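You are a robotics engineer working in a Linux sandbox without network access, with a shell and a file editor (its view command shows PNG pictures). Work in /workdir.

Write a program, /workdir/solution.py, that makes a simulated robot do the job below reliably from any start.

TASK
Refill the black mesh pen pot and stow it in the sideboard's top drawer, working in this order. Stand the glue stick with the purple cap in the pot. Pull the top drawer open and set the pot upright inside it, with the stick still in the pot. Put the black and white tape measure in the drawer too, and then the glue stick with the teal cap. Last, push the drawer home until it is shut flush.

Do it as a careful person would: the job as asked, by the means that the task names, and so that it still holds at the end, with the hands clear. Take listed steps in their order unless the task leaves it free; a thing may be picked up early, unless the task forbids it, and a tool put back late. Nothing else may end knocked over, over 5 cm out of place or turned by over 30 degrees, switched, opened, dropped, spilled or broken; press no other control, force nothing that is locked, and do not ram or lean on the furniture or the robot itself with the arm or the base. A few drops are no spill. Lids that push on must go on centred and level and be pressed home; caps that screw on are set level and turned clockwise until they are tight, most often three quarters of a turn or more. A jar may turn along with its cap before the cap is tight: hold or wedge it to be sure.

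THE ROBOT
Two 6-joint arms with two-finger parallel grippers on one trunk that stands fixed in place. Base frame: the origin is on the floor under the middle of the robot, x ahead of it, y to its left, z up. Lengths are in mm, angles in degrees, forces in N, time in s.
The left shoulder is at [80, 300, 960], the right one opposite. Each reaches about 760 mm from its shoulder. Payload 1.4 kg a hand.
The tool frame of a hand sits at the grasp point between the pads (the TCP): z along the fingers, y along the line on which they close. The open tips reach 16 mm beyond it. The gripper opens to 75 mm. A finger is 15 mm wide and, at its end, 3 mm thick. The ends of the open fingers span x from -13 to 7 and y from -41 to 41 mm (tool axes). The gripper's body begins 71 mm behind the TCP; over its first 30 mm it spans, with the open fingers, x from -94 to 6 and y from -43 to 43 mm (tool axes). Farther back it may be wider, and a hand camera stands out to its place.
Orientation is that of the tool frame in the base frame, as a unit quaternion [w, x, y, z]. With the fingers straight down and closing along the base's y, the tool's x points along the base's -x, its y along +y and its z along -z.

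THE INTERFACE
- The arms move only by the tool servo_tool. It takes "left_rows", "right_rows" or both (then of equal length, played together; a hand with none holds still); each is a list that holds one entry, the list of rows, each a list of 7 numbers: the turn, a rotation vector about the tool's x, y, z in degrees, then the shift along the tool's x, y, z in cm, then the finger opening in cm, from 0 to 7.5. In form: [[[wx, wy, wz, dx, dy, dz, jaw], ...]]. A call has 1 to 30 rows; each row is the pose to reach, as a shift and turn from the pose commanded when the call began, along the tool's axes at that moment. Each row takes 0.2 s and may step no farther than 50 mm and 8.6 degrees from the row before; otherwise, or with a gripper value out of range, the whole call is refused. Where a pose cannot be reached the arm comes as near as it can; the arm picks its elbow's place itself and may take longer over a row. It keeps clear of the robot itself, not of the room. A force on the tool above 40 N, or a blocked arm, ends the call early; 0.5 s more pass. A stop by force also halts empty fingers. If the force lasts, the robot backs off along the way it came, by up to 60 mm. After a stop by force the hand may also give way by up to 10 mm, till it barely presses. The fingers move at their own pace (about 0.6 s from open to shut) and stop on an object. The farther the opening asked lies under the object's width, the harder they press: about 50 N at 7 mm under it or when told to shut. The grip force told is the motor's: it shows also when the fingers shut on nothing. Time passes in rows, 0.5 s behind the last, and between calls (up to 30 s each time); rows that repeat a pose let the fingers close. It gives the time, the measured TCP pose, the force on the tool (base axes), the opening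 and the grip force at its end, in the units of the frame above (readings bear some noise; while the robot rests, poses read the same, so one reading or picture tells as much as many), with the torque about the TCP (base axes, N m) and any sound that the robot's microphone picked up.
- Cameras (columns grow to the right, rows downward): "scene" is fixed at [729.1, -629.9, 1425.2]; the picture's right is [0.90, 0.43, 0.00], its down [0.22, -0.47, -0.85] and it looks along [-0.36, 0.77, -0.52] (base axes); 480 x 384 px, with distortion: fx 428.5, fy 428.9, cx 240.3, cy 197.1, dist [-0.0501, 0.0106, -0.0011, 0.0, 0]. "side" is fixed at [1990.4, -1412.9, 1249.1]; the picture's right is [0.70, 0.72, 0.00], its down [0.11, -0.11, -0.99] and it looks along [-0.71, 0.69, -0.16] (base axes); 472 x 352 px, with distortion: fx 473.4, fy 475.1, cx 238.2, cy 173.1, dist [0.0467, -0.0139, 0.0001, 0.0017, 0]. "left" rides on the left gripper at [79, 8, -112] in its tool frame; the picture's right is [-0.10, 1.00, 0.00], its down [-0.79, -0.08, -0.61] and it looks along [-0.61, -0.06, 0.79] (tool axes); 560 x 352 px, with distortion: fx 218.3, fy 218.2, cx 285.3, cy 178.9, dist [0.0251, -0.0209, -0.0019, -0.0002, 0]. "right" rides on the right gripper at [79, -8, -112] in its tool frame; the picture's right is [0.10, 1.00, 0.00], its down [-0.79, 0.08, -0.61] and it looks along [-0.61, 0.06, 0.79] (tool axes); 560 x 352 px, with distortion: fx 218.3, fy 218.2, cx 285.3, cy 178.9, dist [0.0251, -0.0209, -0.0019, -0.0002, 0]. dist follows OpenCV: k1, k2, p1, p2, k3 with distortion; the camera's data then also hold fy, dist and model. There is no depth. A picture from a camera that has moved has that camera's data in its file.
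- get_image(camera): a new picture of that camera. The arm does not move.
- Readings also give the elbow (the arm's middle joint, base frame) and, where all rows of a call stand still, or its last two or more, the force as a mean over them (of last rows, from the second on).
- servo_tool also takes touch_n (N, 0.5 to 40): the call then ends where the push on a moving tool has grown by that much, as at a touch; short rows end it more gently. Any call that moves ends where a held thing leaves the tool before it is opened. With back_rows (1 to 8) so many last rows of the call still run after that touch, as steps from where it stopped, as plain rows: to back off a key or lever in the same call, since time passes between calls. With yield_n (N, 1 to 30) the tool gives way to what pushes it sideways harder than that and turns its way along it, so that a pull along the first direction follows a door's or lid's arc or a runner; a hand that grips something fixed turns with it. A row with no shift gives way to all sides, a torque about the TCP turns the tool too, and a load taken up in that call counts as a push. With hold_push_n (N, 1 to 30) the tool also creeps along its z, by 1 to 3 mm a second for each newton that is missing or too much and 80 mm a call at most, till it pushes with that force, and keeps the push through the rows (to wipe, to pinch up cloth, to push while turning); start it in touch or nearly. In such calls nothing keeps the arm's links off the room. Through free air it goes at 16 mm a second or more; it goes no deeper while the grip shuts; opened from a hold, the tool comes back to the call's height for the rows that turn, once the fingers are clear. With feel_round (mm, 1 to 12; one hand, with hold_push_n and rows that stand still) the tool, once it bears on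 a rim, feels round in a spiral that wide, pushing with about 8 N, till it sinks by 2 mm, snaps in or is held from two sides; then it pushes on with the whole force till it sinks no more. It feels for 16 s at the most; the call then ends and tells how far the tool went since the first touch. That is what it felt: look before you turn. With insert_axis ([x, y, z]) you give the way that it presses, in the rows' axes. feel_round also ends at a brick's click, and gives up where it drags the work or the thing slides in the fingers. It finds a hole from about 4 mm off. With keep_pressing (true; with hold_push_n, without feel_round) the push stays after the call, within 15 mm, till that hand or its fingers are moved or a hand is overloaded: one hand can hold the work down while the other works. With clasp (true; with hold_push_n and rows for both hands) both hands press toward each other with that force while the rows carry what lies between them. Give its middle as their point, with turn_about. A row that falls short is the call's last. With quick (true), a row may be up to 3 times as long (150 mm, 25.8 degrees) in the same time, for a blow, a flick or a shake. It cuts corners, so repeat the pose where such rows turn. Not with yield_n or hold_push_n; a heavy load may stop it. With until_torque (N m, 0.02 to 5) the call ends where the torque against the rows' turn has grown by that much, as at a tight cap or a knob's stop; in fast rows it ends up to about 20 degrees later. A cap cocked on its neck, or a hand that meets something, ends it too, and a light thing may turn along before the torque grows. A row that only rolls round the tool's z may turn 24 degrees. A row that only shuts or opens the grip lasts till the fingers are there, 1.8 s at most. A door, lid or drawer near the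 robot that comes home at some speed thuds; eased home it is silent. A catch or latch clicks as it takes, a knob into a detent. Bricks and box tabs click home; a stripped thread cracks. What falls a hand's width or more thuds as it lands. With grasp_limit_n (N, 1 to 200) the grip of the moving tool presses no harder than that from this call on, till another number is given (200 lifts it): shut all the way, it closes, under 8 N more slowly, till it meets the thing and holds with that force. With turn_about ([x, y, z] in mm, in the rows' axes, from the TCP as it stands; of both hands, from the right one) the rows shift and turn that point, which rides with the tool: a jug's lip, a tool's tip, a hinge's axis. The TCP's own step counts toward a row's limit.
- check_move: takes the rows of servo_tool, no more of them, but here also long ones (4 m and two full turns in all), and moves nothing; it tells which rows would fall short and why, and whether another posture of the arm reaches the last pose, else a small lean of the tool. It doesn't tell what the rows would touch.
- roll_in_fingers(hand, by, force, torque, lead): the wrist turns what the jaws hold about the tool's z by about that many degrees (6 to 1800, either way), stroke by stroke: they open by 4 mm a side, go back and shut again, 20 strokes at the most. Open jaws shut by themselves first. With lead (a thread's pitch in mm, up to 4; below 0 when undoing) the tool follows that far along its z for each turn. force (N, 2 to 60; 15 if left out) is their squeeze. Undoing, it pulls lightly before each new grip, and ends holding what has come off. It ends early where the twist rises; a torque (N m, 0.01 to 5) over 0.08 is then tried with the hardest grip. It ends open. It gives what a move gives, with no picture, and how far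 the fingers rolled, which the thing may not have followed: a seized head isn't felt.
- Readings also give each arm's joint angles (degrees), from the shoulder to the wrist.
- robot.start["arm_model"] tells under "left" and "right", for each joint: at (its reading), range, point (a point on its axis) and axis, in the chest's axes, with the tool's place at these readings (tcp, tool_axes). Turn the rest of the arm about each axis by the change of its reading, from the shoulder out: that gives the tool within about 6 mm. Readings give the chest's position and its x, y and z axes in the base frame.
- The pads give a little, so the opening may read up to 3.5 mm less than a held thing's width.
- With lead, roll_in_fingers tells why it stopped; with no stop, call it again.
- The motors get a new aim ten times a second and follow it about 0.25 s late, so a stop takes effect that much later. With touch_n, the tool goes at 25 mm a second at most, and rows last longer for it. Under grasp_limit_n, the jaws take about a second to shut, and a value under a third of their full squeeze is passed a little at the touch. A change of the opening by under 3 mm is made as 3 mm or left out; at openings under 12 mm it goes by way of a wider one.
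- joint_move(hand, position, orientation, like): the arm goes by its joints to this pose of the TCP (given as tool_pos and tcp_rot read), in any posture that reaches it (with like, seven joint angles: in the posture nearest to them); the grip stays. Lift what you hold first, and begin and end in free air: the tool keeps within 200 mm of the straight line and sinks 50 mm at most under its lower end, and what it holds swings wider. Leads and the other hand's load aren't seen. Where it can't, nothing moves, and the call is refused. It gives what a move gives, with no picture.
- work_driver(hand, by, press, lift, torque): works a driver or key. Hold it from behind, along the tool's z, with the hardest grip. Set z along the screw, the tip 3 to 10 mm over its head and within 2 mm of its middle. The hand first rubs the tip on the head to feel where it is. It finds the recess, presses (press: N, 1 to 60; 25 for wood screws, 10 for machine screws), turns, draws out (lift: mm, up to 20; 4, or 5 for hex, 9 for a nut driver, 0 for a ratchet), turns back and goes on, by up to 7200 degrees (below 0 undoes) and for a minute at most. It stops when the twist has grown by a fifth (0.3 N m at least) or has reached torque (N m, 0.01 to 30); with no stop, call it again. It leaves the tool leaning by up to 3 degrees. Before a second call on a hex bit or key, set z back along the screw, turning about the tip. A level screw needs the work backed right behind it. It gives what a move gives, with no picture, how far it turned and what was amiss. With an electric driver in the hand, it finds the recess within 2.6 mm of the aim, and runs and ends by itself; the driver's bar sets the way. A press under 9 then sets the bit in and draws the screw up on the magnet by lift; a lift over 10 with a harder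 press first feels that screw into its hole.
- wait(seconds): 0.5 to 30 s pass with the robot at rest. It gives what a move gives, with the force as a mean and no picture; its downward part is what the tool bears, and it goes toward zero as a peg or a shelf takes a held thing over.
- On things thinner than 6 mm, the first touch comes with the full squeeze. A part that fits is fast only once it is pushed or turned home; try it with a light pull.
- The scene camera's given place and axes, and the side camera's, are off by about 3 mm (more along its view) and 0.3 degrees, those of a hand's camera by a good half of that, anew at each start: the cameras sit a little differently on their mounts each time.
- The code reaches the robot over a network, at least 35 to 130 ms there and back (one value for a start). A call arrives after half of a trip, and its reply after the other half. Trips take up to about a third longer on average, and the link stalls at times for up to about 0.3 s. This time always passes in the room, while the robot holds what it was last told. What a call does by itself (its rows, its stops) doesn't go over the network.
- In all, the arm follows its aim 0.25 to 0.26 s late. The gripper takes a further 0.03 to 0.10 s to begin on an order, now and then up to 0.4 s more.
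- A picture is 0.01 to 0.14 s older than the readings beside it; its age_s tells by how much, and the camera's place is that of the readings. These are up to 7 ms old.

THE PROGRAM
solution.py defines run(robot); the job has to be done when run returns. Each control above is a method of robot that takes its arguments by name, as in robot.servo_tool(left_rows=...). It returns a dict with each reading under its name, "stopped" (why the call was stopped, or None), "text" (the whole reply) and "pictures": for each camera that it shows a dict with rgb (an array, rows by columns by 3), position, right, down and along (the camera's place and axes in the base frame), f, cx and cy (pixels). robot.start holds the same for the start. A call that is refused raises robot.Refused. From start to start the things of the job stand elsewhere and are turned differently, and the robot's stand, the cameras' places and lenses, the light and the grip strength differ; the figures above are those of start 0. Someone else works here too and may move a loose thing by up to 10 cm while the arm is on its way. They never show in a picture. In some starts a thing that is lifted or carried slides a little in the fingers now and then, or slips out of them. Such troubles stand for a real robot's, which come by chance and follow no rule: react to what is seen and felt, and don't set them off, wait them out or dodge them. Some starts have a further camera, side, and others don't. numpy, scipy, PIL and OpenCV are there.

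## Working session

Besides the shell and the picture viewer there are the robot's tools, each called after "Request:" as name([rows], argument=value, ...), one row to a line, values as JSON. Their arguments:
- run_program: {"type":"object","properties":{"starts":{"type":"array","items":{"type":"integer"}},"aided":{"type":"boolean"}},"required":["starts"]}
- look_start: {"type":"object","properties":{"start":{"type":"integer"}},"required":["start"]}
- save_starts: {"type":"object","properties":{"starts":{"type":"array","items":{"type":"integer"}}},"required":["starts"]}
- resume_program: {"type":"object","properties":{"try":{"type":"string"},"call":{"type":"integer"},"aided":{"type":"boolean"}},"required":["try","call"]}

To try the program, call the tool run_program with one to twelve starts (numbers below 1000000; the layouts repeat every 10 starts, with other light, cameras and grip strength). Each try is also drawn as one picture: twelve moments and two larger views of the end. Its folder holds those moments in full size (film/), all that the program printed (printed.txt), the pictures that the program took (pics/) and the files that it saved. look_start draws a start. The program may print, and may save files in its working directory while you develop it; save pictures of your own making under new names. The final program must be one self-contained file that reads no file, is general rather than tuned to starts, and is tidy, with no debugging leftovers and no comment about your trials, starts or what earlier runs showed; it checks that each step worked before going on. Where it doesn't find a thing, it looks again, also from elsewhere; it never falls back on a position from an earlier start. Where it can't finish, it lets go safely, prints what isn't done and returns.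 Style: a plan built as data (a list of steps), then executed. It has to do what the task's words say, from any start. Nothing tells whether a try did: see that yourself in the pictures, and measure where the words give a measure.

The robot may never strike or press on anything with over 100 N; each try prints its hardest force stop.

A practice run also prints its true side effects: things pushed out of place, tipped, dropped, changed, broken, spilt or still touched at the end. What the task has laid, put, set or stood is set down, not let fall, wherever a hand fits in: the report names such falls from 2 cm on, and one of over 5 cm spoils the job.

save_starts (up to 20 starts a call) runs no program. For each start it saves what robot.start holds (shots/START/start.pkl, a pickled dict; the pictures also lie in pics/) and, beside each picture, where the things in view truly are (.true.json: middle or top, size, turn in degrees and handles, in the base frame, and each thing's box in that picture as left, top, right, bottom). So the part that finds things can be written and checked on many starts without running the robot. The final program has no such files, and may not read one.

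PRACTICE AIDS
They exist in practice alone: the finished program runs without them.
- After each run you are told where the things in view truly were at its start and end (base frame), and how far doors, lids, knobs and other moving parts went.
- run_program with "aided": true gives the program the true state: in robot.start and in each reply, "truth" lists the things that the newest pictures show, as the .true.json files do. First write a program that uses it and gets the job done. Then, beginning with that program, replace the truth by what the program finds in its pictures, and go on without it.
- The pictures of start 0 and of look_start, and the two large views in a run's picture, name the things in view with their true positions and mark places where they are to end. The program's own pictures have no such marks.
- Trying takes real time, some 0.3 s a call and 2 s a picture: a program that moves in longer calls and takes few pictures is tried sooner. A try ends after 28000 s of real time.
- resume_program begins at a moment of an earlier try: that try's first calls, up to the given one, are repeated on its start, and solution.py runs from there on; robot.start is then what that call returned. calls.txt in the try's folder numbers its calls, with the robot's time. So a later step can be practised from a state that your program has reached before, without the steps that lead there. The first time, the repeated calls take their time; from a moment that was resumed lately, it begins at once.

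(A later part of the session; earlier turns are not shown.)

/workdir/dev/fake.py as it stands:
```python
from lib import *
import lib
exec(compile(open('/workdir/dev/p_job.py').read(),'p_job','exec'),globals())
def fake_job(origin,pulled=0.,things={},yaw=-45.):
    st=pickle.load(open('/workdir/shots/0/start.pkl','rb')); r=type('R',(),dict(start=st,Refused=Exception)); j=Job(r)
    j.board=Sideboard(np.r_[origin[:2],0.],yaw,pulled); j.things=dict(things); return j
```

```bash
cd /workdir && cat dev/p_vision.py; cat dev/log.py; cat dev/inject.py; cat build.sh inj.sh
```

```text
# ---------------------------------------------------------------- seeing

def ramp(values, zero, one):
    return np.clip((values - zero) / (one - zero), 0.0, 1.0)


def colour_channels(rgb, region):
    """How well each pixel fits each colour, with the light's cast and level taken from the wood in the region."""
    logs = np.log(rgb + 6.0)
    level = logs.mean(-1)
    tint = cv2.GaussianBlur(logs[..., [0, 2]] - logs[..., [1]], (0, 0), 0.6)
    wood, usual = np.float32([(0.15, -0.28), (0.13, -0.24)])
    for radius in (0.14, 0.12, 0.1, 0.08):
        like = (np.linalg.norm(tint - wood, axis=-1) < radius) & (level > 4.0) & region
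        wood = np.median(tint[like], 0) if like.sum() > 1000 else usual
    level -= np.median(level[like]) if like.sum() > 1000 else 4.85
    tint += usual - wood

    def near(colour, inner, outer):
        return ramp(np.linalg.norm(tint - np.float32(colour), axis=-1), outer, inner)

    red, blue = tint[..., 0], tint[..., 1]
    return {"wood": near((0.16, -0.28), 0.13, 0.22) * ramp(level, -0.9, -0.6),
            "dark": near((0.0, 0.0), 0.33, 0.5) * ramp(level, -0.4, -0.9),
            "black": near((0.0, 0.0), 0.2, 0.4) * ramp(level, -0.6, -1.4),
            "white": near((0.0, 0.0), 0.1, 0.2) * ramp(level, -0.6, -0.25),
            "purple": ramp(blue, 0.1, 0.35) * ramp(red, 0.02, 0.15),
            "teal": ramp(red, -0.2, -0.4) * ramp(blue, -0.2, -0.1),
            "green": ramp(red, -0.02, -0.15) * ramp(blue, -0.12, -0.25)}


class View:
    """A picture without its distortion, split into colours."""

    def __init__(self, picture, on_hand, board=None):
        self.on_hand = on_hand
        self.origin = np.array(picture["position"], float)
        self.axes = Rotation.from_matrix(np.array([picture[k] for k in ("right", "down", "along")]).T).as_matrix()
        self.focal = np.array([picture["f"], picture["fy"]])
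        self.centre = np.array([picture["cx"], picture["cy"]])
        lens = np.vstack([np.c_[np.diag(self.focal), self.centre], UP])
        maps = cv2.initUndistortRectifyMap(lens, np.array(picture["dist"], float), None, lens,
                                           picture["rgb"].shape[1::-1], cv2.CV_32F)
        self.rgb = cv2.remap(picture["rgb"], *maps, cv2.INTER_CUBIC, None, cv2.BORDER_REPLICATE).astype(np.float32)
        self.seen = cv2.remap(np.ones(self.rgb.shape[:2], np.uint8), *maps, cv2.INTER_NEAREST) > 0
        self.colours = colour_channels(self.rgb, self.region(board.wood(self.origin)) if board else self.seen)

    def turn_about(self, pivot, turn):
        self.origin, self.axes = pivot + turn.apply(self.origin - pivot), turn.as_matrix() @ self.axes

    def depth(self, points):
        return (points - self.origin) @ self.axes[:, 2]

    def project(self, points):
        local = (points - self.origin) @ self.axes
        return self.centre + self.focal * local[..., :2] / np.maximum(local[..., 2:], 1.0)

    def region(self, points):
        """The part of the picture that the hull of the points covers, with a narrow margin."""
        mask = np.zeros(self.seen.shape, np.uint8)
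        points = points[self.depth(points) > 10]
        if len(points) > 2:
            hull = cv2.convexHull(np.round(self.project(points)).astype(np.int32))
            cv2.fillConvexPoly(mask, hull, 1)
            cv2.polylines(mask, [hull], True, 1, 6)
        return mask > 0

    def hide(self, points):
        self.seen &= ~self.region(points)

    def sample(self, image, pixels):
        """The image's values at the pixels; NaN where they are hidden."""
        image = np.where(self.seen, image, np.float32("nan"))
        return map_coordinates(image, [pixels[..., 1], pixels[..., 0]], order=1, cval=np.nan)


Outline = namedtuple("Outline", "colour points sign facing", defaults=(1.0, None))
Outline.__doc__ = "The hull of the points has the colour inside (sign 1) or outside (-1), if it faces the camera."
Sighting = namedtuple("Sighting", "position turn quality form", defaults=(None,))


def stick_outlines(colour):
    return [Outline(colour, np.vstack([ring(STICK_R, CAP_Z, STICK_H - 2), ring(STICK_R - 2, STICK_H)])),
            Outline("white", ring(STICK_R, 0, CAP_Z))]


def pot_outlines():
    """The base, the rim, and the opening within the rim as it shows from the pot's +x side."""
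    opening = ring(36.3, 94.5, count=32)
    opening[:, 2] += 3.2 * np.clip(opening[:, 0] / 12, -1, 1)
    return [Outline("dark", ring(40, 0, 7, count=32)), Outline("dark", ring(40, 91, POT_H - 0.5, count=32)),
            Outline("dark", opening, -1.0)]


def tape_outlines():
    arch = [(34 * np.cos(a), 32 + 33 * np.sin(a)) for a in np.radians(np.arange(-15, 196, 15))] + [(33, 0), (-33, 0)]
    faces = [ring(27, s * 15.5)[:, [0, 2, 1]] + 32 * UP for s in (-1, 1)]
    case = np.array([(x, y, z) for x, z in arch for y in (-14.9, 14.9)])
    button = np.array([(35 * np.cos(a), y, 32 + 35 * np.sin(a)) for a in np.radians([34, 48, 62]) for y in (-7, 7)])
    labels = [Outline("white", face, facing=np.sign(face[0]) * [0, 1, 0]) for face in faces]
    return [Outline("dark", case), Outline("white", button, facing=np.array([0.55, 0, 0.83])), *labels]


def bottle_outlines():
    """The shoulder, the label, the foot and the collar."""
    def oval(*heights):
        return ring(1, *heights, count=36) * [52, 29, 1]

    label = oval(8, 95)
    return [Outline("white", np.vstack([oval(100, 125), ring(13, 195)])), Outline("green", label[label[:, 1] < -12]),
            Outline("wood", oval(0, 70), -1.0), Outline("green", ring(17, 203, 226, count=12))]


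def knob_outline(u, z):
    head = np.vstack([ring(KNOB_WIDTH / 2 * np.cos(a), 11 * np.sin(a)) for a in np.radians(np.arange(-75, 76, 25))])
    return Outline("black", head[:, [0, 2, 1]] + [u, 0, z])


def toppled(outlines, axis, shift):
    """The outlines of a thing that has fallen over about one of its axes."""
    turn = Rotation.from_euler(axis, 90, degrees=True)
    return [o._replace(points=turn.apply(o.points) + shift, facing=None if o.facing is None else turn.apply(o.facing))
            for o in outlines]


OUTLINES = {
    "knob": [knob_outline(0, 0)],
    "knobs": [knob_outline(0, 0), knob_outline(0, -236), knob_outline(-265, 0), knob_outline(265, 0)],
    "sideboard": [Outline("wood", np.vstack([cuboid(np.linspace(-TOP_U, TOP_U, 29), TOP_V, (TOP_Z - 20, TOP_Z)),
                                             cuboid(np.linspace(-680, 680, 29), (22, TOP_V[1]), (100,))]))],
}


def contrast(view, outlines, positions, turns, slack):
    """For each placing of a thing, how well its outlines part their colours from the surroundings, up to 1."""
    angles = np.arange(32) * np.pi / 16
    normals = np.stack([np.cos(angles), np.sin(angles)], 1)
    gap = (1.0 + slack * view.focal[0] / np.maximum(view.depth(positions), 50))[:, None, None] * normals
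    total, weight = 0.0, 0.0
    for outline in outlines:
        pixels = view.project(positions[:, None] + outline.points @ turns.transpose(0, 2, 1))
        corners = np.take_along_axis(pixels, (pixels @ normals[::2].T).argmax(1)[..., None], 1)
        border = np.stack([corners, (corners + np.roll(corners, -1, 1)) / 2], 2).reshape(-1, 32, 2)
        inner, outer = (view.sample(view.colours[outline.colour], border + s * gap) for s in (-1, 1))
        steps = np.nan_to_num(outline.sign * (inner - outer), nan=0.2).mean(1)
        shown = 1.0 if outline.facing is None else facing(view, positions, turns @ outline.facing)
        total, weight = total + shown * steps, weight + shown
    return total / weight


def facing(view, positions, normals):
    towards = view.origin - positions
    return ramp((towards * normals).sum(-1) / np.linalg.norm(towards, axis=-1), 0.25, 0.6)


def edges(view, outline, position, turn, reach):
    """Points along an outline, with the normal there, the edge found within reach, and its strength."""
    depths = view.depth(position + turn.apply(outline.points))
    points = outline.points[depths >= min(20, np.sort(depths)[-3])]
    pixels = view.project(position + turn.apply(points))
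    order = cv2.convexHull(pixels.astype(np.float32), returnPoints=False)[:, 0]
    order = np.r_[order, order[0]]
    sides = np.diff(pixels[order], axis=0)
    lengths = np.linalg.norm(sides, axis=1)
    along = np.r_[0, np.cumsum(np.minimum(lengths, 300))]
    marks = np.arange(0, along[-1], max(2.0, along[-1] / 300))
    side = np.searchsorted(along, marks, "right") - 1
    points = np.stack([np.interp(marks, along, column) for column in points[order].T], 1)
    normals = sides[side, ::-1] * [1, -1] / lengths[side, None]
    pixels = view.project(position + turn.apply(points))

    offsets = np.arange(-reach - 2, reach + 2.1, 0.5)
    probes = pixels[:, None] + offsets[:, None] * normals[:, None]
    colour = outline.sign * view.sample(view.colours[outline.colour], probes)
    rgb = np.stack([view.sample(view.rgb[..., k], probes) for k in range(3)], -1)
    colour, rgb = ((np.roll(a, 1, 0) + a + np.roll(a, -1, 0)) / 3 for a in (colour, rgb))
    step = (colour[:, :-8] + colour[:, 2:-6] - colour[:, 6:-2] - colour[:, 8:]) / 2
    slope = np.linalg.norm(rgb[:, 3:-5] - rgb[:, 5:-3], axis=-1)
    offsets = offsets[4:-4]
    merit = np.nan_to_num(ramp(step, 0.1, 0.35) * slope) * np.exp(-(offsets / (reach + 1)) ** 2)
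    rows, best = np.arange(len(points)), np.clip(merit.argmax(1), 1, len(offsets) - 2)
    before, peak, after = (np.nan_to_num(slope[rows, best + k]) for k in (-1, 0, 1))
    found = offsets[best] + np.clip(0.25 * (after - before) / np.maximum(2 * peak - before - after, 1e-3), -0.5, 0.5)
    strength = np.where(np.isnan(step[:, len(offsets) // 2]), np.nan, np.nan_to_num(ramp(step[rows, best], 0.1, 0.4)))
    return points, normals, pixels + found[:, None] * normals, strength


def refine(view, outlines, position, turn, spread, slack):
    """Fits a thing's outlines to edges up to slack mm away; spread is how far its position and turn may be off."""
    def placing(change):
        return position + change[:3], Rotation.from_rotvec(change[3:], degrees=True) * turn

    def misses(change):
        place, rotation = placing(change)
        return ((view.project(place + rotation.apply(points)) - targets) * normals).sum(1)

    change = np.zeros(6)
    widest = np.clip(slack * view.focal[0] / np.linalg.norm(position - view.origin), 4, 16)
    for reach in np.round(np.geomspace(widest, 2, 6)):
        place, rotation = placing(change)
        shown = [o for o in outlines if o.facing is None or facing(view, place, rotation.apply(o.facing)) > 0.5]
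        found = [edges(view, outline, place, rotation, reach) for outline in shown]
        points, normals, targets, strength = map(np.concatenate, zip(*found))
        for _ in range(3):
            miss = misses(change)
            weights = np.nan_to_num(strength) / (1 + (3 * miss / reach) ** 2) ** 2
            slopes = np.stack([misses(change + 0.01 * e) - miss for e in np.eye(6)], 1) / 0.01
            prior = 1.0 / np.square(spread)
            change -= np.linalg.solve(slopes.T * weights @ slopes + np.diag(prior),
                                      slopes.T * weights @ miss + prior * change)
    support = np.nan_to_num(strength * ramp(np.abs(misses(change)), 1.8, 0.9), nan=0.25)
    shares = np.concatenate([np.full(len(part[0]), 1 / len(part[0])) for part in found])
    return Sighting(*placing(change), np.average(support, weights=shares))


def search(view, outlines, positions, turns, spread, slack=2.0, tries=8):
    """The best fit among all the positions and turns; None if nothing there has the thing's colour."""
    first = outlines[0]
    probe = first.points.mean(0) + 0.7 * (first.points - first.points.mean(0))[::len(first.points) // 7]
    matrices = turns.as_matrix()
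    colour = view.sample(view.colours[first.colour],
                         view.project(positions[:, None, None] + probe @ matrices.transpose(0, 2, 1)))
    in_view = (view.depth(positions + first.points.mean(0)) > 50)[:, None] & ~np.isnan(colour).all(-1)
    place, turn = np.nonzero(in_view & (np.nan_to_num(colour, nan=0.3).mean(-1) > 0.25))
    if not len(place):
        return None
    scores = np.concatenate([contrast(view, outlines, positions[place[part]], matrices[turn[part]], slack)
                             for part in np.array_split(np.arange(len(place)), len(place) // 4000 + 1)])
    sightings = []
    while len(sightings) < tries and scores.max() > 0.1:
        k = scores.argmax()
        sightings.append(refine(view, outlines, positions[place[k]], turns[turn[k]], spread, 3 * slack))
        scores[np.linalg.norm(positions[place] - positions[place[k]], axis=1) < 4 * slack] = 0
    return max(sightings, key=lambda s: s.quality, default=None)


def yaws(*degrees):
    return Rotation.from_euler("z", np.array(degrees, float)[:, None], degrees=True)


def yaw_of(turn):
    x = turn.apply([1.0, 0.0, 0.0])
    return np.degrees(np.arctan2(x[1], x[0]))


def sight_sideboard(view):
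    """Finds the wooden top with the wall rising behind it and the room beyond its ends."""
    wood = cuboid(np.linspace(-665, 665, 11), (40, 220, 405), (TOP_Z,))
    other = np.vstack([cuboid(np.linspace(-665, 665, 11), (TOP_V[1] + 25,), (TOP_Z + 10,)),
                       cuboid((-TOP_U - 35, TOP_U + 35), (60, 170, 280, 390), (TOP_Z + 10,))])
    signs = np.r_[np.full(len(wood), 1.0), np.full(len(other), -1.5)]
    image = cv2.GaussianBlur(view.colours["wood"], (0, 0), 1.5)
    origins = cuboid(np.arange(-600, 900, 30), np.arange(200, 760, 20), (0,))
    placings = []
    for turn in yaws(*range(-90, 91, 3)):
        values = view.sample(image, view.project(turn.apply(origins)[:, None] + turn.apply(np.vstack([wood, other]))))
        scores = np.nan_to_num(values - 0.4) @ signs
        placings.append((scores.max(), turn.apply(origins[scores.argmax()]), turn))
    fits = [refine(view, OUTLINES["sideboard"], origin, turn, (60, 60, 2, 0.2, 0.2, 5), 50)
            for _, origin, turn in sorted(placings, key=lambda p: -p[0])[:3]]
    best = max(fits, key=lambda s: s.quality)
    return Sideboard(best.position * [1, 1, 0], yaw_of(best.turn)) if best.quality > 0.29 else None


def sight_knobs(view, board, outlines, near, reach, sure):
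    """Looks for the top drawer's knob within reach (u, v, z) of the place given."""
    steps = cuboid(*(np.arange(-r, r + 1, step) for r, step in zip(reach, (6, 20, 6))))
    turns = Rotation.from_euler("ZYX", cuboid((-6, 0, 6), (-3, 0, 3), (0,)) + [board.yaw, 0, 0], degrees=True)
    found = search(view, OUTLINES[outlines], near + board.point(*steps.T) - board.origin, turns,
                   (30, 30, 30, 4, 4, 4), 4.0, 4)
    return found if found and found.quality > sure else None


def sight_edge(view, board, vs, z):
    """The v, among these, of a front edge of the wood at this height; None if none shows."""
    us, slopes = np.arange(-160, 161, 8), np.arange(-0.12, 0.13, 0.015)
    lines = board.point(us, vs[:, None, None] + slopes[:, None] * us, z)
    behind, before = (view.sample(view.colours["wood"], view.project(lines + d * board.v)) for d in (4, -4))
    steps = np.nan_to_num(behind - before).mean(-1).max(-1)
    return vs[steps.argmax()] if steps.max() > 0.2 else None


def sight_bare_top(view, board):
    """Places on the top with some of its wood showing round them, unlike those on a mat."""
    places = board.top()
    wood = view.sample(view.colours["wood"], view.project(places[:, None] + ring(55, 0, count=12)))
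    return places[np.nan_to_num(wood, nan=0.3).mean(1) > 0.2]


def sight_clutter(view, board):
    """Points of the drawer's floor that are not seen to be clear."""
    points = board.floor()
    logs = cv2.GaussianBlur(np.log(view.rgb + 6), (0, 0), 1.0)
    change = cv2.morphologyEx(logs, cv2.MORPH_GRADIENT, np.ones((3, 3))).max(-1)
    return points[~(view.sample(change, view.project(points)) < 0.3)]


def righting(sighting):
    """The turn that takes out the tilt which the hand's play gives to a sighting of a standing thing."""
    return Rotation.align_vectors([UP], [sighting.turn.apply(UP)])[0]


def turned(sighting, pivot, turn):
    return sighting._replace(position=pivot + turn.apply(sighting.position - pivot), turn=turn * sighting.turn)


# ==== practice logging ====
import pickle, traceback, functools
LOG = open('log.txt', 'w'); STATE = dict(depth=0, n=0, calls=0)
def fmt(x):
    if isinstance(x, Sighting): return 'S(%s yaw%.0f tilt%.0f q%.2f)' % (('lying ' if x.form and not any(x.form is f[0] for f in FORMS.values()) else '') + fmt(x.position), yaw_of(x.turn), np.degrees(np.arccos(min(1, x.turn.apply(UP)[2]))), x.quality)
    if isinstance(x, Form): return 'form'
    if isinstance(x, np.ndarray): return '[' + ' '.join('%.1f' % v for v in x.ravel()[:6]) + ']'
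    if isinstance(x, (float, np.floating)): return '%.1f' % x
    if isinstance(x, (tuple, list)): return '(' + ','.join(fmt(v) for v in x[:6]) + ')'
    if isinstance(x, Hand): return x.side
    if isinstance(x, (str, int, bool, np.bool_, np.integer)) or x is None: return str(x)
    return '.'
def log(t): LOG.write(' ' * STATE['depth'] + t + '\n'); LOG.flush()
def traced(cls, name, enter=True, extra=None):
    f = getattr(cls, name)
    @functools.wraps(f)
    def g(self, *a, **k):
        if enter: log('> %s %s' % (name, fmt(a)))
        STATE['depth'] += 1
        try: r = f(self, *a, **k)
        except Trouble as e:
            if not getattr(e, 'told', 0): log('!! TROUBLE %s' % e); e.told = 1
            raise
        finally: STATE['depth'] -= 1
        if r is not None or not enter or extra: log('< %s %s %s %s' % (name, '' if enter else fmt(a), fmt(r), extra(self, *a) if extra else ''))
        return r
    setattr(cls, name, g)
for n in 'stand_up seek look_over close_in pick set_down travel'.split(): traced(Job, n)
traced(Job, 'plan_grasp', False)
traced(Job, 'spot', False, lambda s, n, *a: fmt(s.things.get(n)) + ' raw ' + fmt(STATE.get('raw')) + ' droop ' + fmt(s.hand.droop.as_rotvec(degrees=True)))
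traced(Job, 'spot_stick_in_pot', False, lambda s, *a: fmt(s.stick_offset) + ' raw ' + fmt(STATE.get('raw')))
_search = search
def search(*a, **k): STATE['raw'] = r = _search(*a, **k); return r
_knobs = sight_knobs
def sight_knobs(*a): r = _knobs(*a); log('knob %s raw %s' % (fmt(r), fmt(STATE.get('raw')))); return r
_edge = sight_edge
def sight_edge(*a): r = _edge(*a); log('edge %s' % fmt(r)); return r
def stepped(f):
    def g(job, *a):
        log('=== %s %s' % (f.__name__, fmt(a))); r = f(job, *a)
        log('=== %s -> %s board %s' % (f.__name__, r, job.board and fmt((job.board.origin, job.board.yaw, job.board.pulled)))); return r
    return g
PLAN = [s._replace(action=stepped(s.action), check=s.check and stepped(s.check)) for s in PLAN]
_play = Hand.play
def play(self, poses, **k):
    r = _play(self, poses, **k); o = STATE['reply']
    g = STATE['job'].grasp if 'job' in STATE else None; held = ''
    if g and 'truth' in o:
        c = [t for t in o['truth'] if t['name'] in ('glue stick', 'pen pot', 'tape measure') and np.linalg.norm(t['centre'] - self.position) < 90]
        held = ''.join(' H[%s %s/%s]' % (t['name'][:3], fmt((t['centre'] - self.position) @ self.axes), t.get('tilt')) for t in c)
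    log('%s #%d t%.0f aim %s err %s F %s w%.1f %s %s%s' % (self.side[0], STATE['calls'], o['clock'], fmt(poses[-1]), fmt(self.position - poses[-1][:3]), fmt(self.force), self.width, o.get('heard', ''), (o['stopped'] or '')[:110] + ('OUT OF REACH' if 'out of reach' in o['text'] else ''), held + ('' if r else ' RESYNC')))
    return r
Hand.play = play
_init = Job.__init__
def init(self, robot): _init(self, robot); STATE['job'] = self
Job.__init__ = init
class Proxy:
    def __init__(s, r): s.r = r; s.start = r.start; s.Refused = r.Refused
    def joint_move(s, **k):
        STATE['calls'] += 1; log('joint_move')
        try: return s.r.joint_move(**k)
        except s.Refused as e: log('REFUSED %s' % e); raise
    def servo_tool(s, **k): STATE['calls'] += 1; STATE['reply'] = o = s.r.servo_tool(**k); return o
    def get_image(s, camera):
        STATE['calls'] += 1; STATE['n'] += 1; o = dict(s.r.get_image(camera=camera)); j = STATE['job']
        o['grasp'] = j.grasp and (j.grasp.name,) + tuple(j.grasp)[2:]; o['forms'] = {k: [f is t.form for f in FORMS[k]].index(True) for k, t in j.things.items()}; o['arms'] = {h.side: dict(droop=h.droop.as_quat(), p=h.position, R=h.axes, width=h.width, aim=h.aim) for h in j.hands}
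        o['board'] = j.board and (j.board.origin, j.board.yaw, j.board.pulled); o['things'] = {k: (t.position, t.turn.as_quat()) for k, t in j.things.items()}
        pickle.dump(o, open('snap_%03d_%s_x.pkl' % (STATE['n'], camera), 'wb')); log('snap %d %s' % (STATE['n'], camera))
        for t in o.get('truth', []):
            if t['name'] in ('glue stick', 'pen pot', 'tape measure'): log('   T %s %s tilt %s z %s' % (t['name'], t['centre'], t.get('tilt'), t.get('foot_top_z')))
        return o
_run = run
def run(robot):
    try: _run(Proxy(robot))
    except Exception: log(traceback.format_exc()); print(traceback.format_exc()[-600:])

# ==== practice: injected troubles ====
RNG = np.random.default_rng()
DONE = set()
_check = Job.check_grip
def check_grip(self):
    g = self.grasp
    key = g and g.name
    if g and key in SLIP and key not in DONE:
        DONE.add(key); h = self.hand; height, tilt = SLIP[key]
        a = RNG.uniform(0, 2 * np.pi) if key != 'tape' else np.pi / 2 * RNG.choice([-1, 1])
        h.move(shifted(h.aim, (height - 30) * UP) + [0, 0, 0, 0, tilt * np.cos(a), tilt * np.sin(a)], speed=100)
        log('INJECT slip %s' % key); h.grip(h.width + 20)
        h.move(shifted(h.aim, 90 * UP) - [0, 0, 0, 0, tilt * np.cos(a), tilt * np.sin(a)], speed=100); h.grip(0)
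    _check(self)
Job.check_grip = check_grip
_pick = Job.pick
def pick(self, name, *a):
    if name in MOVE and ('m', name) not in DONE and name in self.things:
        DONE.add(('m', name)); t = self.things[name]; d = MOVE[name] * heading_vector(RNG.uniform(0, 360))
        self.things[name] = t._replace(position=t.position + d); log('INJECT move %s %s' % (name, fmt(d)))
    return _pick(self, name, *a)
Job.pick = pick
#!/bin/sh
cd /workdir/dev; cat p_motion.py p_vision.py p_job.py > ../solution.py; [ "$1" = final ] || cat log.py >> ../solution.py
python3 -m py_compile ../solution.py && wc -l ../solution.py; rm -rf ../__pycache__
#!/bin/sh
# inj.sh "SLIP dict" "MOVE dict"
/workdir/build.sh; printf '\nSLIP = %s\nMOVE = %s\n' "$1" "$2" >> /workdir/solution.py; cat /workdir/dev/inject.py >> /workdir/solution.py
```

```bash
cd /workdir && ls runs | tail -12; grep -a -n "OUT OF REACH\|RESYNC\|REFUSED\|TROUBLE\|joint_move" runs/027_start135/log.txt | head -40; echo; grep -a -n "OUT OF REACH\|RESYNC\|REFUSED\|TROUBLE\|joint_move" runs/027_start137/log.txt | head -40; cat dev/t34.py
```

```text
026_start220
026_start226
026_start236
026_start250
026_start259
026_start266
026_start276
027_start132
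027_start135
027_start137
027_start138
028_start135
326: !! TROUBLE the tape slipped out of the fingers
466: joint_move
467: l #180 t303 aim [533.1 378.8 964.7 9.1 3.8 -11.8] err [44.5 8.3 -22.6] F [1.9 0.3 -2.6] w23.7  OUT OF REACH H[glu [55.6 -6.3 32.5]/7] RESYNC
473: !! TROUBLE the teal stick slipped out of the fingers
505: joint_move
506: l #194 t328 aim [569.1 358.7 987.5 6.7 20.0 0.0] err [17.7 2.3 -45.3] F [-6.1 -0.2 -5.0] w62.1  OUT OF REACH RESYNC
519:    joint_move
520:    l #198 t336 aim [270.0 390.0 1040.0 20.0 20.0 0.0] err [306.6 13.4 -33.5] F [6.6 1.5 8.5] w62.1  stopped in row 12 (left hand): the arm was blocked; the commanded pose is now the measured one RESYNC
521:    !! TROUBLE the left arm was stopped on its way
526:   joint_move
527:   l #200 t338 aim [270.0 390.0 1040.0 20.0 20.0 0.0] err [305.1 13.6 -36.7] F [0.5 -0.1 3.2] w62.1  OUT OF REACH RESYNC
528:   !! TROUBLE the left arm was stopped on its way
533:   joint_move
534:   l #202 t343 aim [270.0 390.0 1040.0 20.0 20.0 0.0] err [300.6 18.6 -19.0] F [7.5 1.5 8.9] w62.1  stopped in row 12 (left hand): the arm was blocked; the commanded pose is now the measured one RESYNC
535:   !! TROUBLE the left arm was stopped on its way
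540:   joint_move
541:   l #204 t348 aim [270.0 390.0 1040.0 20.0 20.0 0.0] err [299.1 17.9 -24.5] F [-3.5 -1.1 -2.8] w62.1  stopped in row 12 (left hand): the arm was blocked; the commanded pose is now the measured one RESYNC
542:   !! TROUBLE the left arm was stopped on its way
547:   joint_move
548:   l #206 t350 aim [270.0 390.0 1040.0 20.0 20.0 0.0] err [301.5 19.5 -11.6] F [-1.6 -1.0 -1.3] w62.1  OUT OF REACH RESYNC
549:   !! TROUBLE the left arm was stopped on its way
551: joint_move
552: l #208 t352 aim [270.0 390.0 1040.0 20.0 20.0 0.0] err [299.8 18.3 -16.1] F [-3.9 -1.3 -2.3] w62.1  OUT OF REACH RESYNC
553: !! TROUBLE the left arm was stopped on its way
555: joint_move
556: l #210 t354 aim [270.0 390.0 1040.0 20.0 20.0 0.0] err [299.5 17.7 -12.7] F [6.1 0.7 6.7] w62.1  OUT OF REACH RESYNC
557: !! TROUBLE the left arm was stopped on its way
559: joint_move
560: l #212 t356 aim [270.0 390.0 1040.0 20.0 20.0 0.0] err [300.5 18.3 -11.7] F [-2.5 -1.6 -4.7] w62.1  OUT OF REACH RESYNC
561: !! TROUBLE the left arm was stopped on its way
563: joint_move
564: l #214 t358 aim [270.0 390.0 1040.0 20.0 20.0 0.0] err [300.7 18.8 10.3] F [3.5 0.2 5.9] w62.1  OUT OF REACH RESYNC
565: !! TROUBLE the left arm was stopped on its way
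567: joint_move
568: l #216 t360 aim [270.0 390.0 1040.0 20.0 20.0 0.0] err [296.5 16.8 15.0] F [5.3 1.3 8.4] w62.1  OUT OF REACH RESYNC
569: !! TROUBLE the left arm was stopped on its way
571: joint_move
572: l #218 t362 aim [270.0 390.0 1040.0 20.0 20.0 0.0] err [295.8 16.7 25.8] F [4.2 1.1 7.2] w62.1  OUT OF REACH RESYNC
573: !! TROUBLE the left arm was stopped on its way

241: joint_move
242: l #85 t145 aim [572.0 432.0 997.7 40.5 25.0 0.0] err [-3.8 -2.6 -25.5] F [-0.1 0.6 0.2] w28.3  OUT OF REACH RESYNC
265: joint_move
266: l #93 t159 aim [569.4 434.9 976.2 20.2 20.0 0.0] err [-0.3 -1.0 -41.1] F [-2.3 -0.7 -0.5] w28.3  OUT OF REACH RESYNC
303:  joint_move
304:  l #106 t177 aim [576.5 425.8 936.1 50.4 20.0 0.0] err [-11.0 -0.1 -0.8] F [5.1 0.7 0.2] w28.3  OUT OF REACH RESYNC
306: joint_move
307: l #108 t179 aim [566.4 425.9 1011.5 50.4 20.7 -0.7] err [2.4 1.3 -68.2] F [1.1 0.5 -0.4] w28.3  OUT OF REACH RESYNC
330: joint_move
331: l #116 t194 aim [601.4 350.3 1004.6 0.0 25.0 0.0] err [-1.9 4.3 -41.9] F [-3.1 -0.2 -1.0] w28.3  OUT OF REACH RESYNC
382:  joint_move
383:  l #132 t222 aim [578.3 433.3 928.7 40.4 20.0 0.0] err [2.0 -2.2 -0.8] F [4.7 1.6 -1.8] w28.3  OUT OF REACH RESYNC
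385: joint_move
386: l #134 t224 aim [580.5 432.7 1004.4 39.9 22.3 -1.5] err [-1.1 -1.4 -68.6] F [-0.2 -0.4 -0.9] w28.3  OUT OF REACH RESYNC
387: !! TROUBLE cannot get hold of the pot
523: !! TROUBLE the tape slipped out of the fingers
719: joint_move
720: l #256 t449 aim [414.1 563.6 948.6 36.5 2.2 9.1] err [2.4 2.0 -0.9] F [-6.1 -4.2 -3.2] w23.1  OUT OF REACH H[glu [21.3 -3.7 30.9]/19] RESYNC
726: !! TROUBLE the teal stick slipped out of the fingers
989: !! TROUBLE cannot get hold of the teal stick
1232: !! TROUBLE cannot get hold of the teal stick
1484: !! TROUBLE cannot get hold of the teal stick
1773:joint_move
1774:r #613 t1030 aim [620.0 123.3 730.0 -53.4 0.0 70.0] err [-11.7 -6.3 -4.4] F [-3.4 -2.3 2.7] w0.0  stopped in row 2 (right hand): the force on the tool passed its limit at 40 N (the readings are from after the RESYNC
from fake import *
import re,collections
A={'l':Arm('left'),'r':Arm('right')}
def slack(arm,p):
    ax=tool_axes(p); w=p[:3]-ax@arm.WRIST-arm.base; sw=np.arctan2(w[1],w[0]); out=np.array([np.cos(sw),np.sin(sw),0]); z=ax[:,2]
    pitch=np.arctan2(z@out,z[2])%(2*np.pi)
    return arm.UPPER+arm.FORE-np.hypot(np.hypot(w[0],w[1])-arm.SHOULDER-arm.LINK*np.sin(pitch),w[2]-arm.LINK*np.cos(pitch))
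G=[]; M=collections.defaultdict(list)
for f in sorted(glob.glob('/workdir/runs/01[349]_*/log.txt')+glob.glob('/workdir/runs/02[0167]_*/log.txt')):
    prev=None; m={}; step=''; run=f.split('/')[-2]
    for l in open(f,errors='replace'):
        if l.startswith('=== ') and '->' not in l: step=l[4:].strip()[:12]
        k=re.match(r'\s*([lr]) #\d+ t\d+ aim \[(.*?)\] err \[(.*?)\] F \[(.*?)\] w([\d.]+)',l)
        if not k:
            if 'snap' in l or 'set_down' in l: prev=None
            if '> set_down' in l: sd=1
            continue
        aim,err,F=(np.array(k[i].split(),float) for i in (2,3,4)); s=slack(A[k[1]],aim); m[step]=min(m.get(step,999),s)
        if prev and prev[0]==k[1] and np.abs(aim[3:]-prev[1][3:]).max()<.2:
            d=aim[:3]-prev[1][:3]; n=np.linalg.norm(d)
            if 2<n<18 and np.abs(d[:2]).max()>0.15 and step[:4] in('fill','stow'): G.append((s,n,(d+err-prev[2])@d/n**2,np.linalg.norm(err)))
        prev=(k[1],aim,err)
    for s,v in m.items(): M[s].append(v)
np.set_printoptions(precision=2)
for s,v in M.items(): print(s,np.percentile(v,[0,10,25,50]).round())
G=np.array(G)
for lo,hi in ((0,20),(20,30),(30,45),(45,70),(70,110),(110,400)):
    g=G[(G[:,0]>=lo)&(G[:,0]<hi)]; print(lo,hi,len(g),'gain',np.percentile(g[:,2],[10,50,90]),'step',np.percentile(g[:,1],[50,90]))
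```

```bash
cd /workdir && sed -n 495,535p runs/027_start135/log.txt | cut -c1-230; echo; ls runs/028_start135; cat runs/028_start135/printed.txt 2>/dev/null | head -60
```

```text
  < spot (teal stick,.,[417.6 229.6 800.0 417.6 234.6 800.0]) True S([570.1 359.6 800.9] yaw160 tilt0 q0.80) raw S([602.9 355.3 810.0] yaw-14 tilt1 q0.45) droop [0.4 4.1 -0.0]
 < look_over  True 
 < plan_grasp (teal stick,.) ((teal stick,form,6.7,20,0,86),True) 
 > close_in ((teal stick,form,6.7,20,0,86))
  > travel (left,[570.1 359.6 936.9 6.7 20.0 0.0])
   l #189 t322 aim [570.1 359.6 936.9 6.7 20.0 0.0] err [-1.1 1.4 3.3] F [-11.0 -0.7 -3.4] w62.1  
  l #190 t324 aim [570.1 359.6 924.9 6.7 20.0 0.0] err [-1.9 0.8 -6.3] F [9.0 0.3 1.8] w62.1  
  l #191 t325 aim [572.1 358.8 931.2 6.7 20.0 0.0] err [1.0 1.0 7.4] F [-8.5 -0.8 -1.9] w62.1  
  l #192 t326 aim [569.1 358.7 917.5 6.7 20.0 0.0] err [-1.8 0.4 -10.1] F [4.3 1.6 -0.1] w62.1  
 < close_in  False 
 joint_move
 l #194 t328 aim [569.1 358.7 987.5 6.7 20.0 0.0] err [17.7 2.3 -45.3] F [-6.1 -0.2 -5.0] w62.1  OUT OF REACH RESYNC
 < plan_grasp (teal stick,.) ((teal stick,form,6.7,20,0,86),True) 
 > travel (left,[544.4 356.6 950.9 6.7 20.0 0.0])
  l #195 t331 aim [544.4 356.6 950.9 6.7 20.0 0.0] err [24.7 2.9 -24.8] F [-2.0 0.3 -4.5] w62.1  
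 > look_over (teal stick)
  snap 38 left
     T glue stick [498.0, -43.0, 628.0] tilt 0 z [579.0, 676.0]
     T pen pot [506.0, -47.0, 624.0] tilt 0 z [575.0, 673.0]
     T tape measure [457.0, 45.0, 609.0] tilt 1 z [575.0, 643.0]
     T glue stick [561.0, 360.0, 848.0] tilt 0 z [800.0, 897.0]
  < spot (teal stick,.,[430.1 219.6 800.0 430.1 224.6 800.0]) False S([570.1 359.6 800.9] yaw160 tilt0 q0.80) raw S([473.8 354.6 817.0] yaw6 tilt0 q0.37) droop [0.4 4.1 -0.0]
  > seek (teal stick)
   > travel (left,[270.0 390.0 1040.0 20.0 20.0 0.0])
    joint_move
    l #198 t336 aim [270.0 390.0 1040.0 20.0 20.0 0.0] err [306.6 13.4 -33.5] F [6.6 1.5 8.5] w62.1  stopped in row 12 (left hand): the arm was blocked; the commanded pose is now the measured one RESYNC
    !! TROUBLE the left arm was stopped on its way
=== stow (teal stick,(-40,125))
> pick (teal stick,.)
 > seek (teal stick)
  > travel (left,[270.0 390.0 1040.0 20.0 20.0 0.0])
   joint_move
   l #200 t338 aim [270.0 390.0 1040.0 20.0 20.0 0.0] err [305.1 13.6 -36.7] F [0.5 -0.1 3.2] w62.1  OUT OF REACH RESYNC
   !! TROUBLE the left arm was stopped on its way
=== stow (teal stick,(-40,125))
> pick (teal stick,.)
 > seek (teal stick)
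  > travel (left,[270.0 390.0 1040.0 20.0 20.0 0.0])
   joint_move
   l #202 t343 aim [270.0 390.0 1040.0 20.0 20.0 0.0] err [300.6 18.6 -19.0] F [7.5 1.5 8.9] w62.1  stopped in row 12 (left hand): the arm was blocked; the commanded pose is now the measured one RESYNC
   !! TROUBLE the left arm was stopped on its way

calls.txt
film
film.png
printed.txt
solution.py
start [599. 362. 977.] [599. 362. 977.   6.  27.  -0.] [-6.7, 59.0, 0.0, 17.6, 75.8, 89.6, -0.1] [-7. -1. -3.]
clock: 327.6
left_tool_pos: [599.2, 362.4, 977.3]
left_tcp_rot: [0.237, -0.055, 0.97, 0.01]
left_ft_force: [-7.2, -1.1, -2.6]
left_ft_torque: [0.09, -1.09, -0.07]
left_grip_width: 62.1
left_grasp_force: 0.1
left_joint angles: [-6.7, 59.0, 0.0, 17.6, 75.8, 89.6, -0.1]
left_elbow: [305.2, 328.9, 1096.
  joint:  [-6.9, 57.9, 0.0, 24.9, 72.5, 89.5, -0.2]
resync [596. 363. 954.] [599. 362. 977.   6.  27.  -0.] [-6.9, 57.9, 0.0, 24.9, 72.5, 89.5, -0.2] [-10.  -1.  -2.]
  servo:  [-6.8, 46.1, 0.0, 53.6, 67.0, 89.8, -0.2]
look [531. 356. 917.] [544. 357. 951.   7.  20.   0.] [-6.8, 46.1, 0.0, 53.6, 67.0, 89.8, -0.2] [13.  1.  2.]
  servo:  [-22.4, -13.4, 0.0, 102.5, 74.0, 90.4, -2.9]
rest [ 272.  391. 1038.] [ 270.  390. 1040.   20.   20.    0.] [-22.4, -13.4, 0.0, 102.5, 74.0, 90.4, -2.9] [2. 0. 3.]
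```

```bash
cd /workdir && grep -a -v "   T " runs/027_start137/log.txt | sed -n 150,260p | cut -c1-200
```

```text
  < spot (pot,.,[457.5 257.2 800.0 457.5 262.2 800.0]) True S([599.5 399.6 800.8] yaw-146 tilt0 q0.70) raw S([603.2 396.9 802.2] yaw-146 tilt2 q0.70) droop [-0.9 3.2 0.3]
  < spot (tape,.,[131.6 380.8 800.0 131.6 385.8 800.0]) False S([271.6 520.8 800.0] yaw-64 tilt0 q0.98) raw S([416.7 531.9 801.0] yaw-82 tilt0 q0.30) droop [-0.9 3.2 0.3]
  < spot (teal stick,.,[271.6 411.5 800.0 271.6 416.5 800.0]) False S([411.6 551.5 800.1] yaw-61 tilt0 q0.84) raw S([406.0 563.1 796.4] yaw-144 tilt1 q0.48) droop [-0.9 3.2 0.3]
  < spot_stick_in_pot (.) True [8.1 5.0 0.0] raw S([620.3 411.4 796.7] yaw-0 tilt9 q0.75)
 < look_over  True 
 < plan_grasp (pot,.) ((pot,form,40.5,25,42,91),True) 
 > close_in ((pot,form,40.5,25,42,91))
  > travel (left,[572.3 431.5 941.8 40.5 25.0 0.0])
   l #79 t139 aim [572.3 431.5 941.8 40.5 25.0 0.0] err [0.7 -0.4 4.2] F [-8.1 -2.0 -2.5] w28.3  
  l #80 t141 aim [572.3 431.5 929.8 40.5 25.0 0.0] err [-1.0 -0.7 -4.2] F [7.2 0.8 1.4] w28.3  
  l #81 t142 aim [573.3 432.2 933.9 40.5 25.0 0.0] err [0.3 -0.4 2.1] F [-5.1 -2.2 -1.7] w28.3  
  l #82 t143 aim [572.0 432.0 927.7 40.5 25.0 0.0] err [-1.6 -1.7 -7.6] F [6.0 1.6 0.4] w28.3  
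  snap 19 left
  < spot (pot,.,[579.5 379.6 800.0 579.5 384.6 800.0],0.4,form) True S([600.9 400.1 802.7] yaw-147 tilt0 q0.64) raw S([601.7 399.0 803.3] yaw-147 tilt1 q0.64) droop [-1.3 3.1 0.5]
 < close_in  False 
 joint_move
 l #85 t145 aim [572.0 432.0 997.7 40.5 25.0 0.0] err [-3.8 -2.6 -25.5] F [-0.1 0.6 0.2] w28.3  OUT OF REACH RESYNC
 < plan_grasp (pot,.) ((pot,form,40.5,25,42,91),True) 
 > travel (left,[549.1 411.1 952.7 40.5 25.0 0.0])
  l #86 t149 aim [549.1 411.1 952.7 40.5 25.0 0.0] err [-1.4 -0.3 -9.7] F [9.3 2.9 2.7] w28.3  
 > look_over (pot)
  snap 20 left
  < spot (pot,.,[460.9 260.1 800.0 460.9 265.1 800.0]) True S([586.2 394.8 780.0] yaw-141 tilt0 q0.78) raw S([575.8 392.2 778.2] yaw-141 tilt4 q0.78) droop [-0.3 0.8 -0.0]
  < spot (tape,.,[116.9 375.4 800.0 116.9 380.4 800.0]) False S([256.9 515.4 800.0] yaw-64 tilt0 q0.98) raw S([379.4 539.0 785.1] yaw-111 tilt0 q0.27) droop [-0.3 0.8 -0.0]
  < spot (teal stick,.,[256.8 406.1 800.0 256.8 411.1 800.0]) False S([396.8 546.1 800.1] yaw-61 tilt0 q0.84) raw S([391.5 548.8 787.8] yaw-150 tilt3 q0.37) droop [-0.3 0.8 -0.0]
  < spot_stick_in_pot (.) True [-0.8 1.6 0.0] raw S([601.5 404.7 781.2] yaw-0 tilt12 q0.92)
 < look_over  True 
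 < plan_grasp (pot,.) ((pot,form,20.2,20,42,91),True) 
 > close_in ((pot,form,20.2,20,42,91))
  > travel (left,[571.7 434.2 921.0 20.2 20.0 0.0])
   l #88 t154 aim [571.7 434.2 921.0 20.2 20.0 0.0] err [-0.2 -0.6 3.4] F [-10.0 -3.1 -3.1] w28.3  
  l #89 t156 aim [571.7 434.2 909.0 20.2 20.0 0.0] err [-0.1 -0.9 -6.6] F [5.2 0.9 0.6] w28.3  
  l #90 t157 aim [571.7 435.0 915.6 20.2 20.0 0.0] err [2.3 -0.7 2.8] F [-4.5 -1.9 -1.7] w28.3  
  l #91 t158 aim [569.4 434.9 906.2 20.2 20.0 0.0] err [0.7 -1.4 -8.9] F [7.6 2.3 0.4] w28.3  
 < close_in  False 
 joint_move
 l #93 t159 aim [569.4 434.9 976.2 20.2 20.0 0.0] err [-0.3 -1.0 -41.1] F [-2.3 -0.7 -0.5] w28.3  OUT OF REACH RESYNC
 < plan_grasp (pot,.) ((pot,form,20.2,20,42,91),True) 
 > travel (left,[551.0 426.6 930.0 20.2 20.0 0.0])
  l #94 t163 aim [551.0 426.6 930.0 20.2 20.0 0.0] err [-1.9 1.1 -8.2] F [12.4 2.1 3.0] w28.3  
 > look_over (pot)
  snap 21 left
  < spot (pot,.,[446.2 254.8 800.0 446.2 259.8 800.0]) True S([583.2 396.5 779.3] yaw-164 tilt0 q0.69) raw S([579.3 395.3 778.7] yaw-164 tilt2 q0.69) droop [-0.2 -0.3 -0.0]
  < spot (tape,.,[113.9 377.1 800.0 113.9 382.1 800.0]) False S([253.9 517.1 800.0] yaw-64 tilt0 q0.98) raw None droop [-0.2 -0.3 -0.0]
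  < spot (teal stick,.,[253.8 407.9 800.0 253.8 412.9 800.0]) False S([393.8 547.9 800.1] yaw-61 tilt0 q0.84) raw S([438.8 527.9 788.0] yaw-163 tilt0 q0.23) droop [-0.2 -0.3 -0.0]
  < spot_stick_in_pot (.) True [6.2 0.7 0.0] raw S([600.8 398.8 775.7] yaw-0 tilt7 q0.79)
 < look_over  True 
 < plan_grasp (pot,.) ((pot,form,50.4,20,42,91),True) 
 > close_in ((pot,form,50.4,20,42,91))
  > travel (left,[550.8 423.2 920.3 50.4 20.0 0.0])
   l #96 t168 aim [550.8 423.2 920.3 50.4 20.0 0.0] err [1.3 0.9 6.0] F [-0.6 0.5 0.3] w28.3  
  l #97 t169 aim [550.8 423.2 908.3 50.4 20.0 0.0] err [-0.8 0.2 8.4] F [4.8 2.5 4.9] w28.2  
  l #98 t170 aim [551.6 423.0 899.9 50.4 20.0 0.0] err [-1.4 0.6 16.0] F [7.4 2.6 9.3] w28.1  
  l #99 t171 aim [552.2 422.6 892.3 50.4 20.0 0.0] err [-1.9 1.0 23.1] F [2.8 0.0 9.1] w28.1  
  snap 22 left
  < spot (pot,.,[563.2 376.5 800.0 563.2 381.5 800.0],0.4,form) True S([597.6 399.5 799.9] yaw-139 tilt0 q0.60) raw S([604.2 402.8 802.2] yaw-139 tilt4 q0.60) droop [-0.2 -0.3 -0.0]
  l #101 t174 aim [565.2 426.2 928.9 50.4 20.0 0.0] err [0.9 1.6 2.1] F [-9.9 -1.5 -1.3] w28.3  
  l #102 t175 aim [564.3 424.6 926.9 50.4 20.0 0.0] err [0.6 1.2 -7.0] F [11.7 2.1 3.6] w28.2  
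  l #103 t176 aim [564.6 425.0 935.9 50.4 20.0 0.0] err [0.4 0.6 2.9] F [-6.9 -1.6 -1.9] w28.3  
  snap 23 left
  < spot (pot,.,[577.6 379.5 800.0 577.6 384.5 800.0],0.4,form) True S([608.8 399.1 807.1] yaw-137 tilt0 q0.62) raw S([617.9 402.8 809.7] yaw-137 tilt4 q0.62) droop [-1.6 2.3 0.4]
  joint_move
  l #106 t177 aim [576.5 425.8 936.1 50.4 20.0 0.0] err [-11.0 -0.1 -0.8] F [5.1 0.7 0.2] w28.3  OUT OF REACH RESYNC
 < close_in  False 
 joint_move
 l #108 t179 aim [566.4 425.9 1011.5 50.4 20.7 -0.7] err [2.4 1.3 -68.2] F [1.1 0.5 -0.4] w28.3  OUT OF REACH RESYNC
 < plan_grasp (pot,.) ((pot,form,50.2,30,42,91),True) 
 > travel (left,[548.5 392.3 957.1 50.2 30.0 0.0])
  l #109 t183 aim [548.5 392.3 957.1 50.2 30.0 0.0] err [0.9 -0.4 -3.2] F [9.0 1.8 2.3] w28.3  
 > look_over (pot)
  snap 24 left
  < spot (pot,.,[468.8 259.1 800.0 468.8 264.1 800.0]) True S([600.0 395.5 795.8] yaw-136 tilt0 q0.77) raw S([597.8 396.4 795.1] yaw-136 tilt1 q0.77) droop [-1.0 2.1 0.2]
  < spot (tape,.,[105.1 373.5 800.0 105.1 378.5 800.0]) False S([245.1 513.5 800.0] yaw-64 tilt0 q0.98) raw S([360.1 528.5 800.0] yaw120 tilt0 q0.23) droop [-1.0 2.1 0.2]
  < spot (teal stick,.,[245.0 404.2 800.0 245.0 409.2 800.0]) True S([404.9 563.2 798.7] yaw-139 tilt0 q0.82) raw S([402.2 555.3 792.8] yaw-139 tilt3 q0.82) droop [-1.7 0.1 0.5]
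  < spot_stick_in_pot (.) True [3.0 7.5 0.0] raw S([616.8 416.2 796.7] yaw-1 tilt12 q0.79)
 < look_over  True 
 < plan_grasp (pot,.) ((pot,form,0.0,25,-42,91),True) 
 > close_in ((pot,form,0.0,25,-42,91))
  > travel (left,[600.0 353.5 936.8 0.0 25.0 0.0])
   l #111 t188 aim [600.0 353.5 936.8 0.0 25.0 0.0] err [0.4 2.6 4.1] F [3.1 1.0 2.2] w28.3  
  l #112 t190 aim [600.0 353.5 924.8 0.0 25.0 0.0] err [0.3 1.8 -5.0] F [6.8 0.8 1.4] w28.3  
  l #113 t191 aim [599.8 351.6 929.8 0.0 25.0 0.0] err [-1.4 3.2 -9.8] F [-1.1 -0.8 -2.0] w28.3  
  l #114 t192 aim [601.4 350.3 934.6 0.0 25.0 0.0] err [1.8 3.2 6.3] F [-5.7 -1.2 0.3] w28.3  
 < close_in  False 
 joint_move
 l #116 t194 aim [601.4 350.3 1004.6 0.0 25.0 0.0] err [-1.9 4.3 -41.9] F [-3.1 -0.2 -1.0] w28.3  OUT OF REACH RESYNC
 < plan_grasp (pot,.) ((pot,form,0.0,25,-42,91),True) 
 > travel (left,[567.8 353.5 945.8 0.0 25.0 0.0])
  l #117 t197 aim [567.8 353.5 945.8 0.0 25.0 0.0] err [-0.7 -0.6 -14.6] F [14.1 1.4 2.1] w28.3  
 > look_over (pot)
  snap 25 left
  < spot (pot,.,[460.0 255.5 800.0 460.0 260.5 800.0]) True S([584.1 395.2 775.2] yaw-177 tilt0 q0.74) raw S([580.5 400.3 776.4] yaw-177 tilt2 q0.74) droop [-0.5 -0.8 -0.0]
  < spot (tape,.,[89.2 373.2 800.0 89.2 378.2 800.0]) False S([229.2 513.2 800.0] yaw-64 tilt0 q0.98) raw None droop [-0.5 -0.8 -0.0]
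  < spot (teal stick,.,[249.0 422.9 800.0 249.0 427.9 800.0]) False S([389.0 562.9 798.7] yaw-139 tilt0 q0.82) raw S([524.1 519.7 787.6] yaw-176 tilt0 q0.24) droop [-0.5 -0.8 -0.0]
  < spot_stick_in_pot (.) True [1.7 3.4 0.0] raw S([601.0 404.2 775.3] yaw-0 tilt10 q0.83)
 < look_over  True 
 < plan_grasp (pot,.) ((pot,form,0.3,20,-42,91),True) 
 > close_in ((pot,form,0.3,20,-42,91))
  > travel (left,[584.4 353.2 916.2 0.3 20.0 0.0])
   l #119 t202 aim [584.4 353.2 916.2 0.3 20.0 0.0] err [1.7 0.6 3.7] F [-11.3 -0.6 -2.3] w28.3  
  l #120 t203 aim [584.4 353.2 904.2 0.3 20.0 0.0] err [1.3 0.1 13.3] F [5.8 0.6 6.0] w28.2  
  l #121 t204 aim [583.0 353.0 891.0 0.3 20.0 0.0] err [2.3 0.8 25.8] F [4.9 0.8 9.3] w28.2  
  l #122 t205 aim [582.1 352.4 878.4 0.3 20.0 0.0] err [3.3 0.6 37.2] F [4.6 -0.3 12.4] w28.2  
 < close_in  False 
 l #123 t208 aim [582.1 352.4 948.4 0.3 20.0 0.0] err [-2.9 0.3 -3.7] F [-3.0 -0.4 -0.5] w28.3  
 < plan_grasp (pot,.) ((pot,form,0.3,20,-42,91),True) 
 > travel (left,[562.3 353.1 925.2 0.3 20.0 0.0])
  l #124 t211 aim [562.3 353.1 925.2 0.3 20.0 0.0] err [-2.3 -0.6 -8.4] F [12.7 1.1 2.9] w28.3  
 > look_over (pot)
  snap 26 left
  < spot (pot,.,[444.1 255.2 800.0 444.1 260.2 800.0]) True S([590.0 396.8 779.7] yaw177 tilt0 q0.65) raw S([591.2 397.8 780.3] yaw177 tilt1 q0.65) droop [-0.2 -0.5 -0.1]
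```

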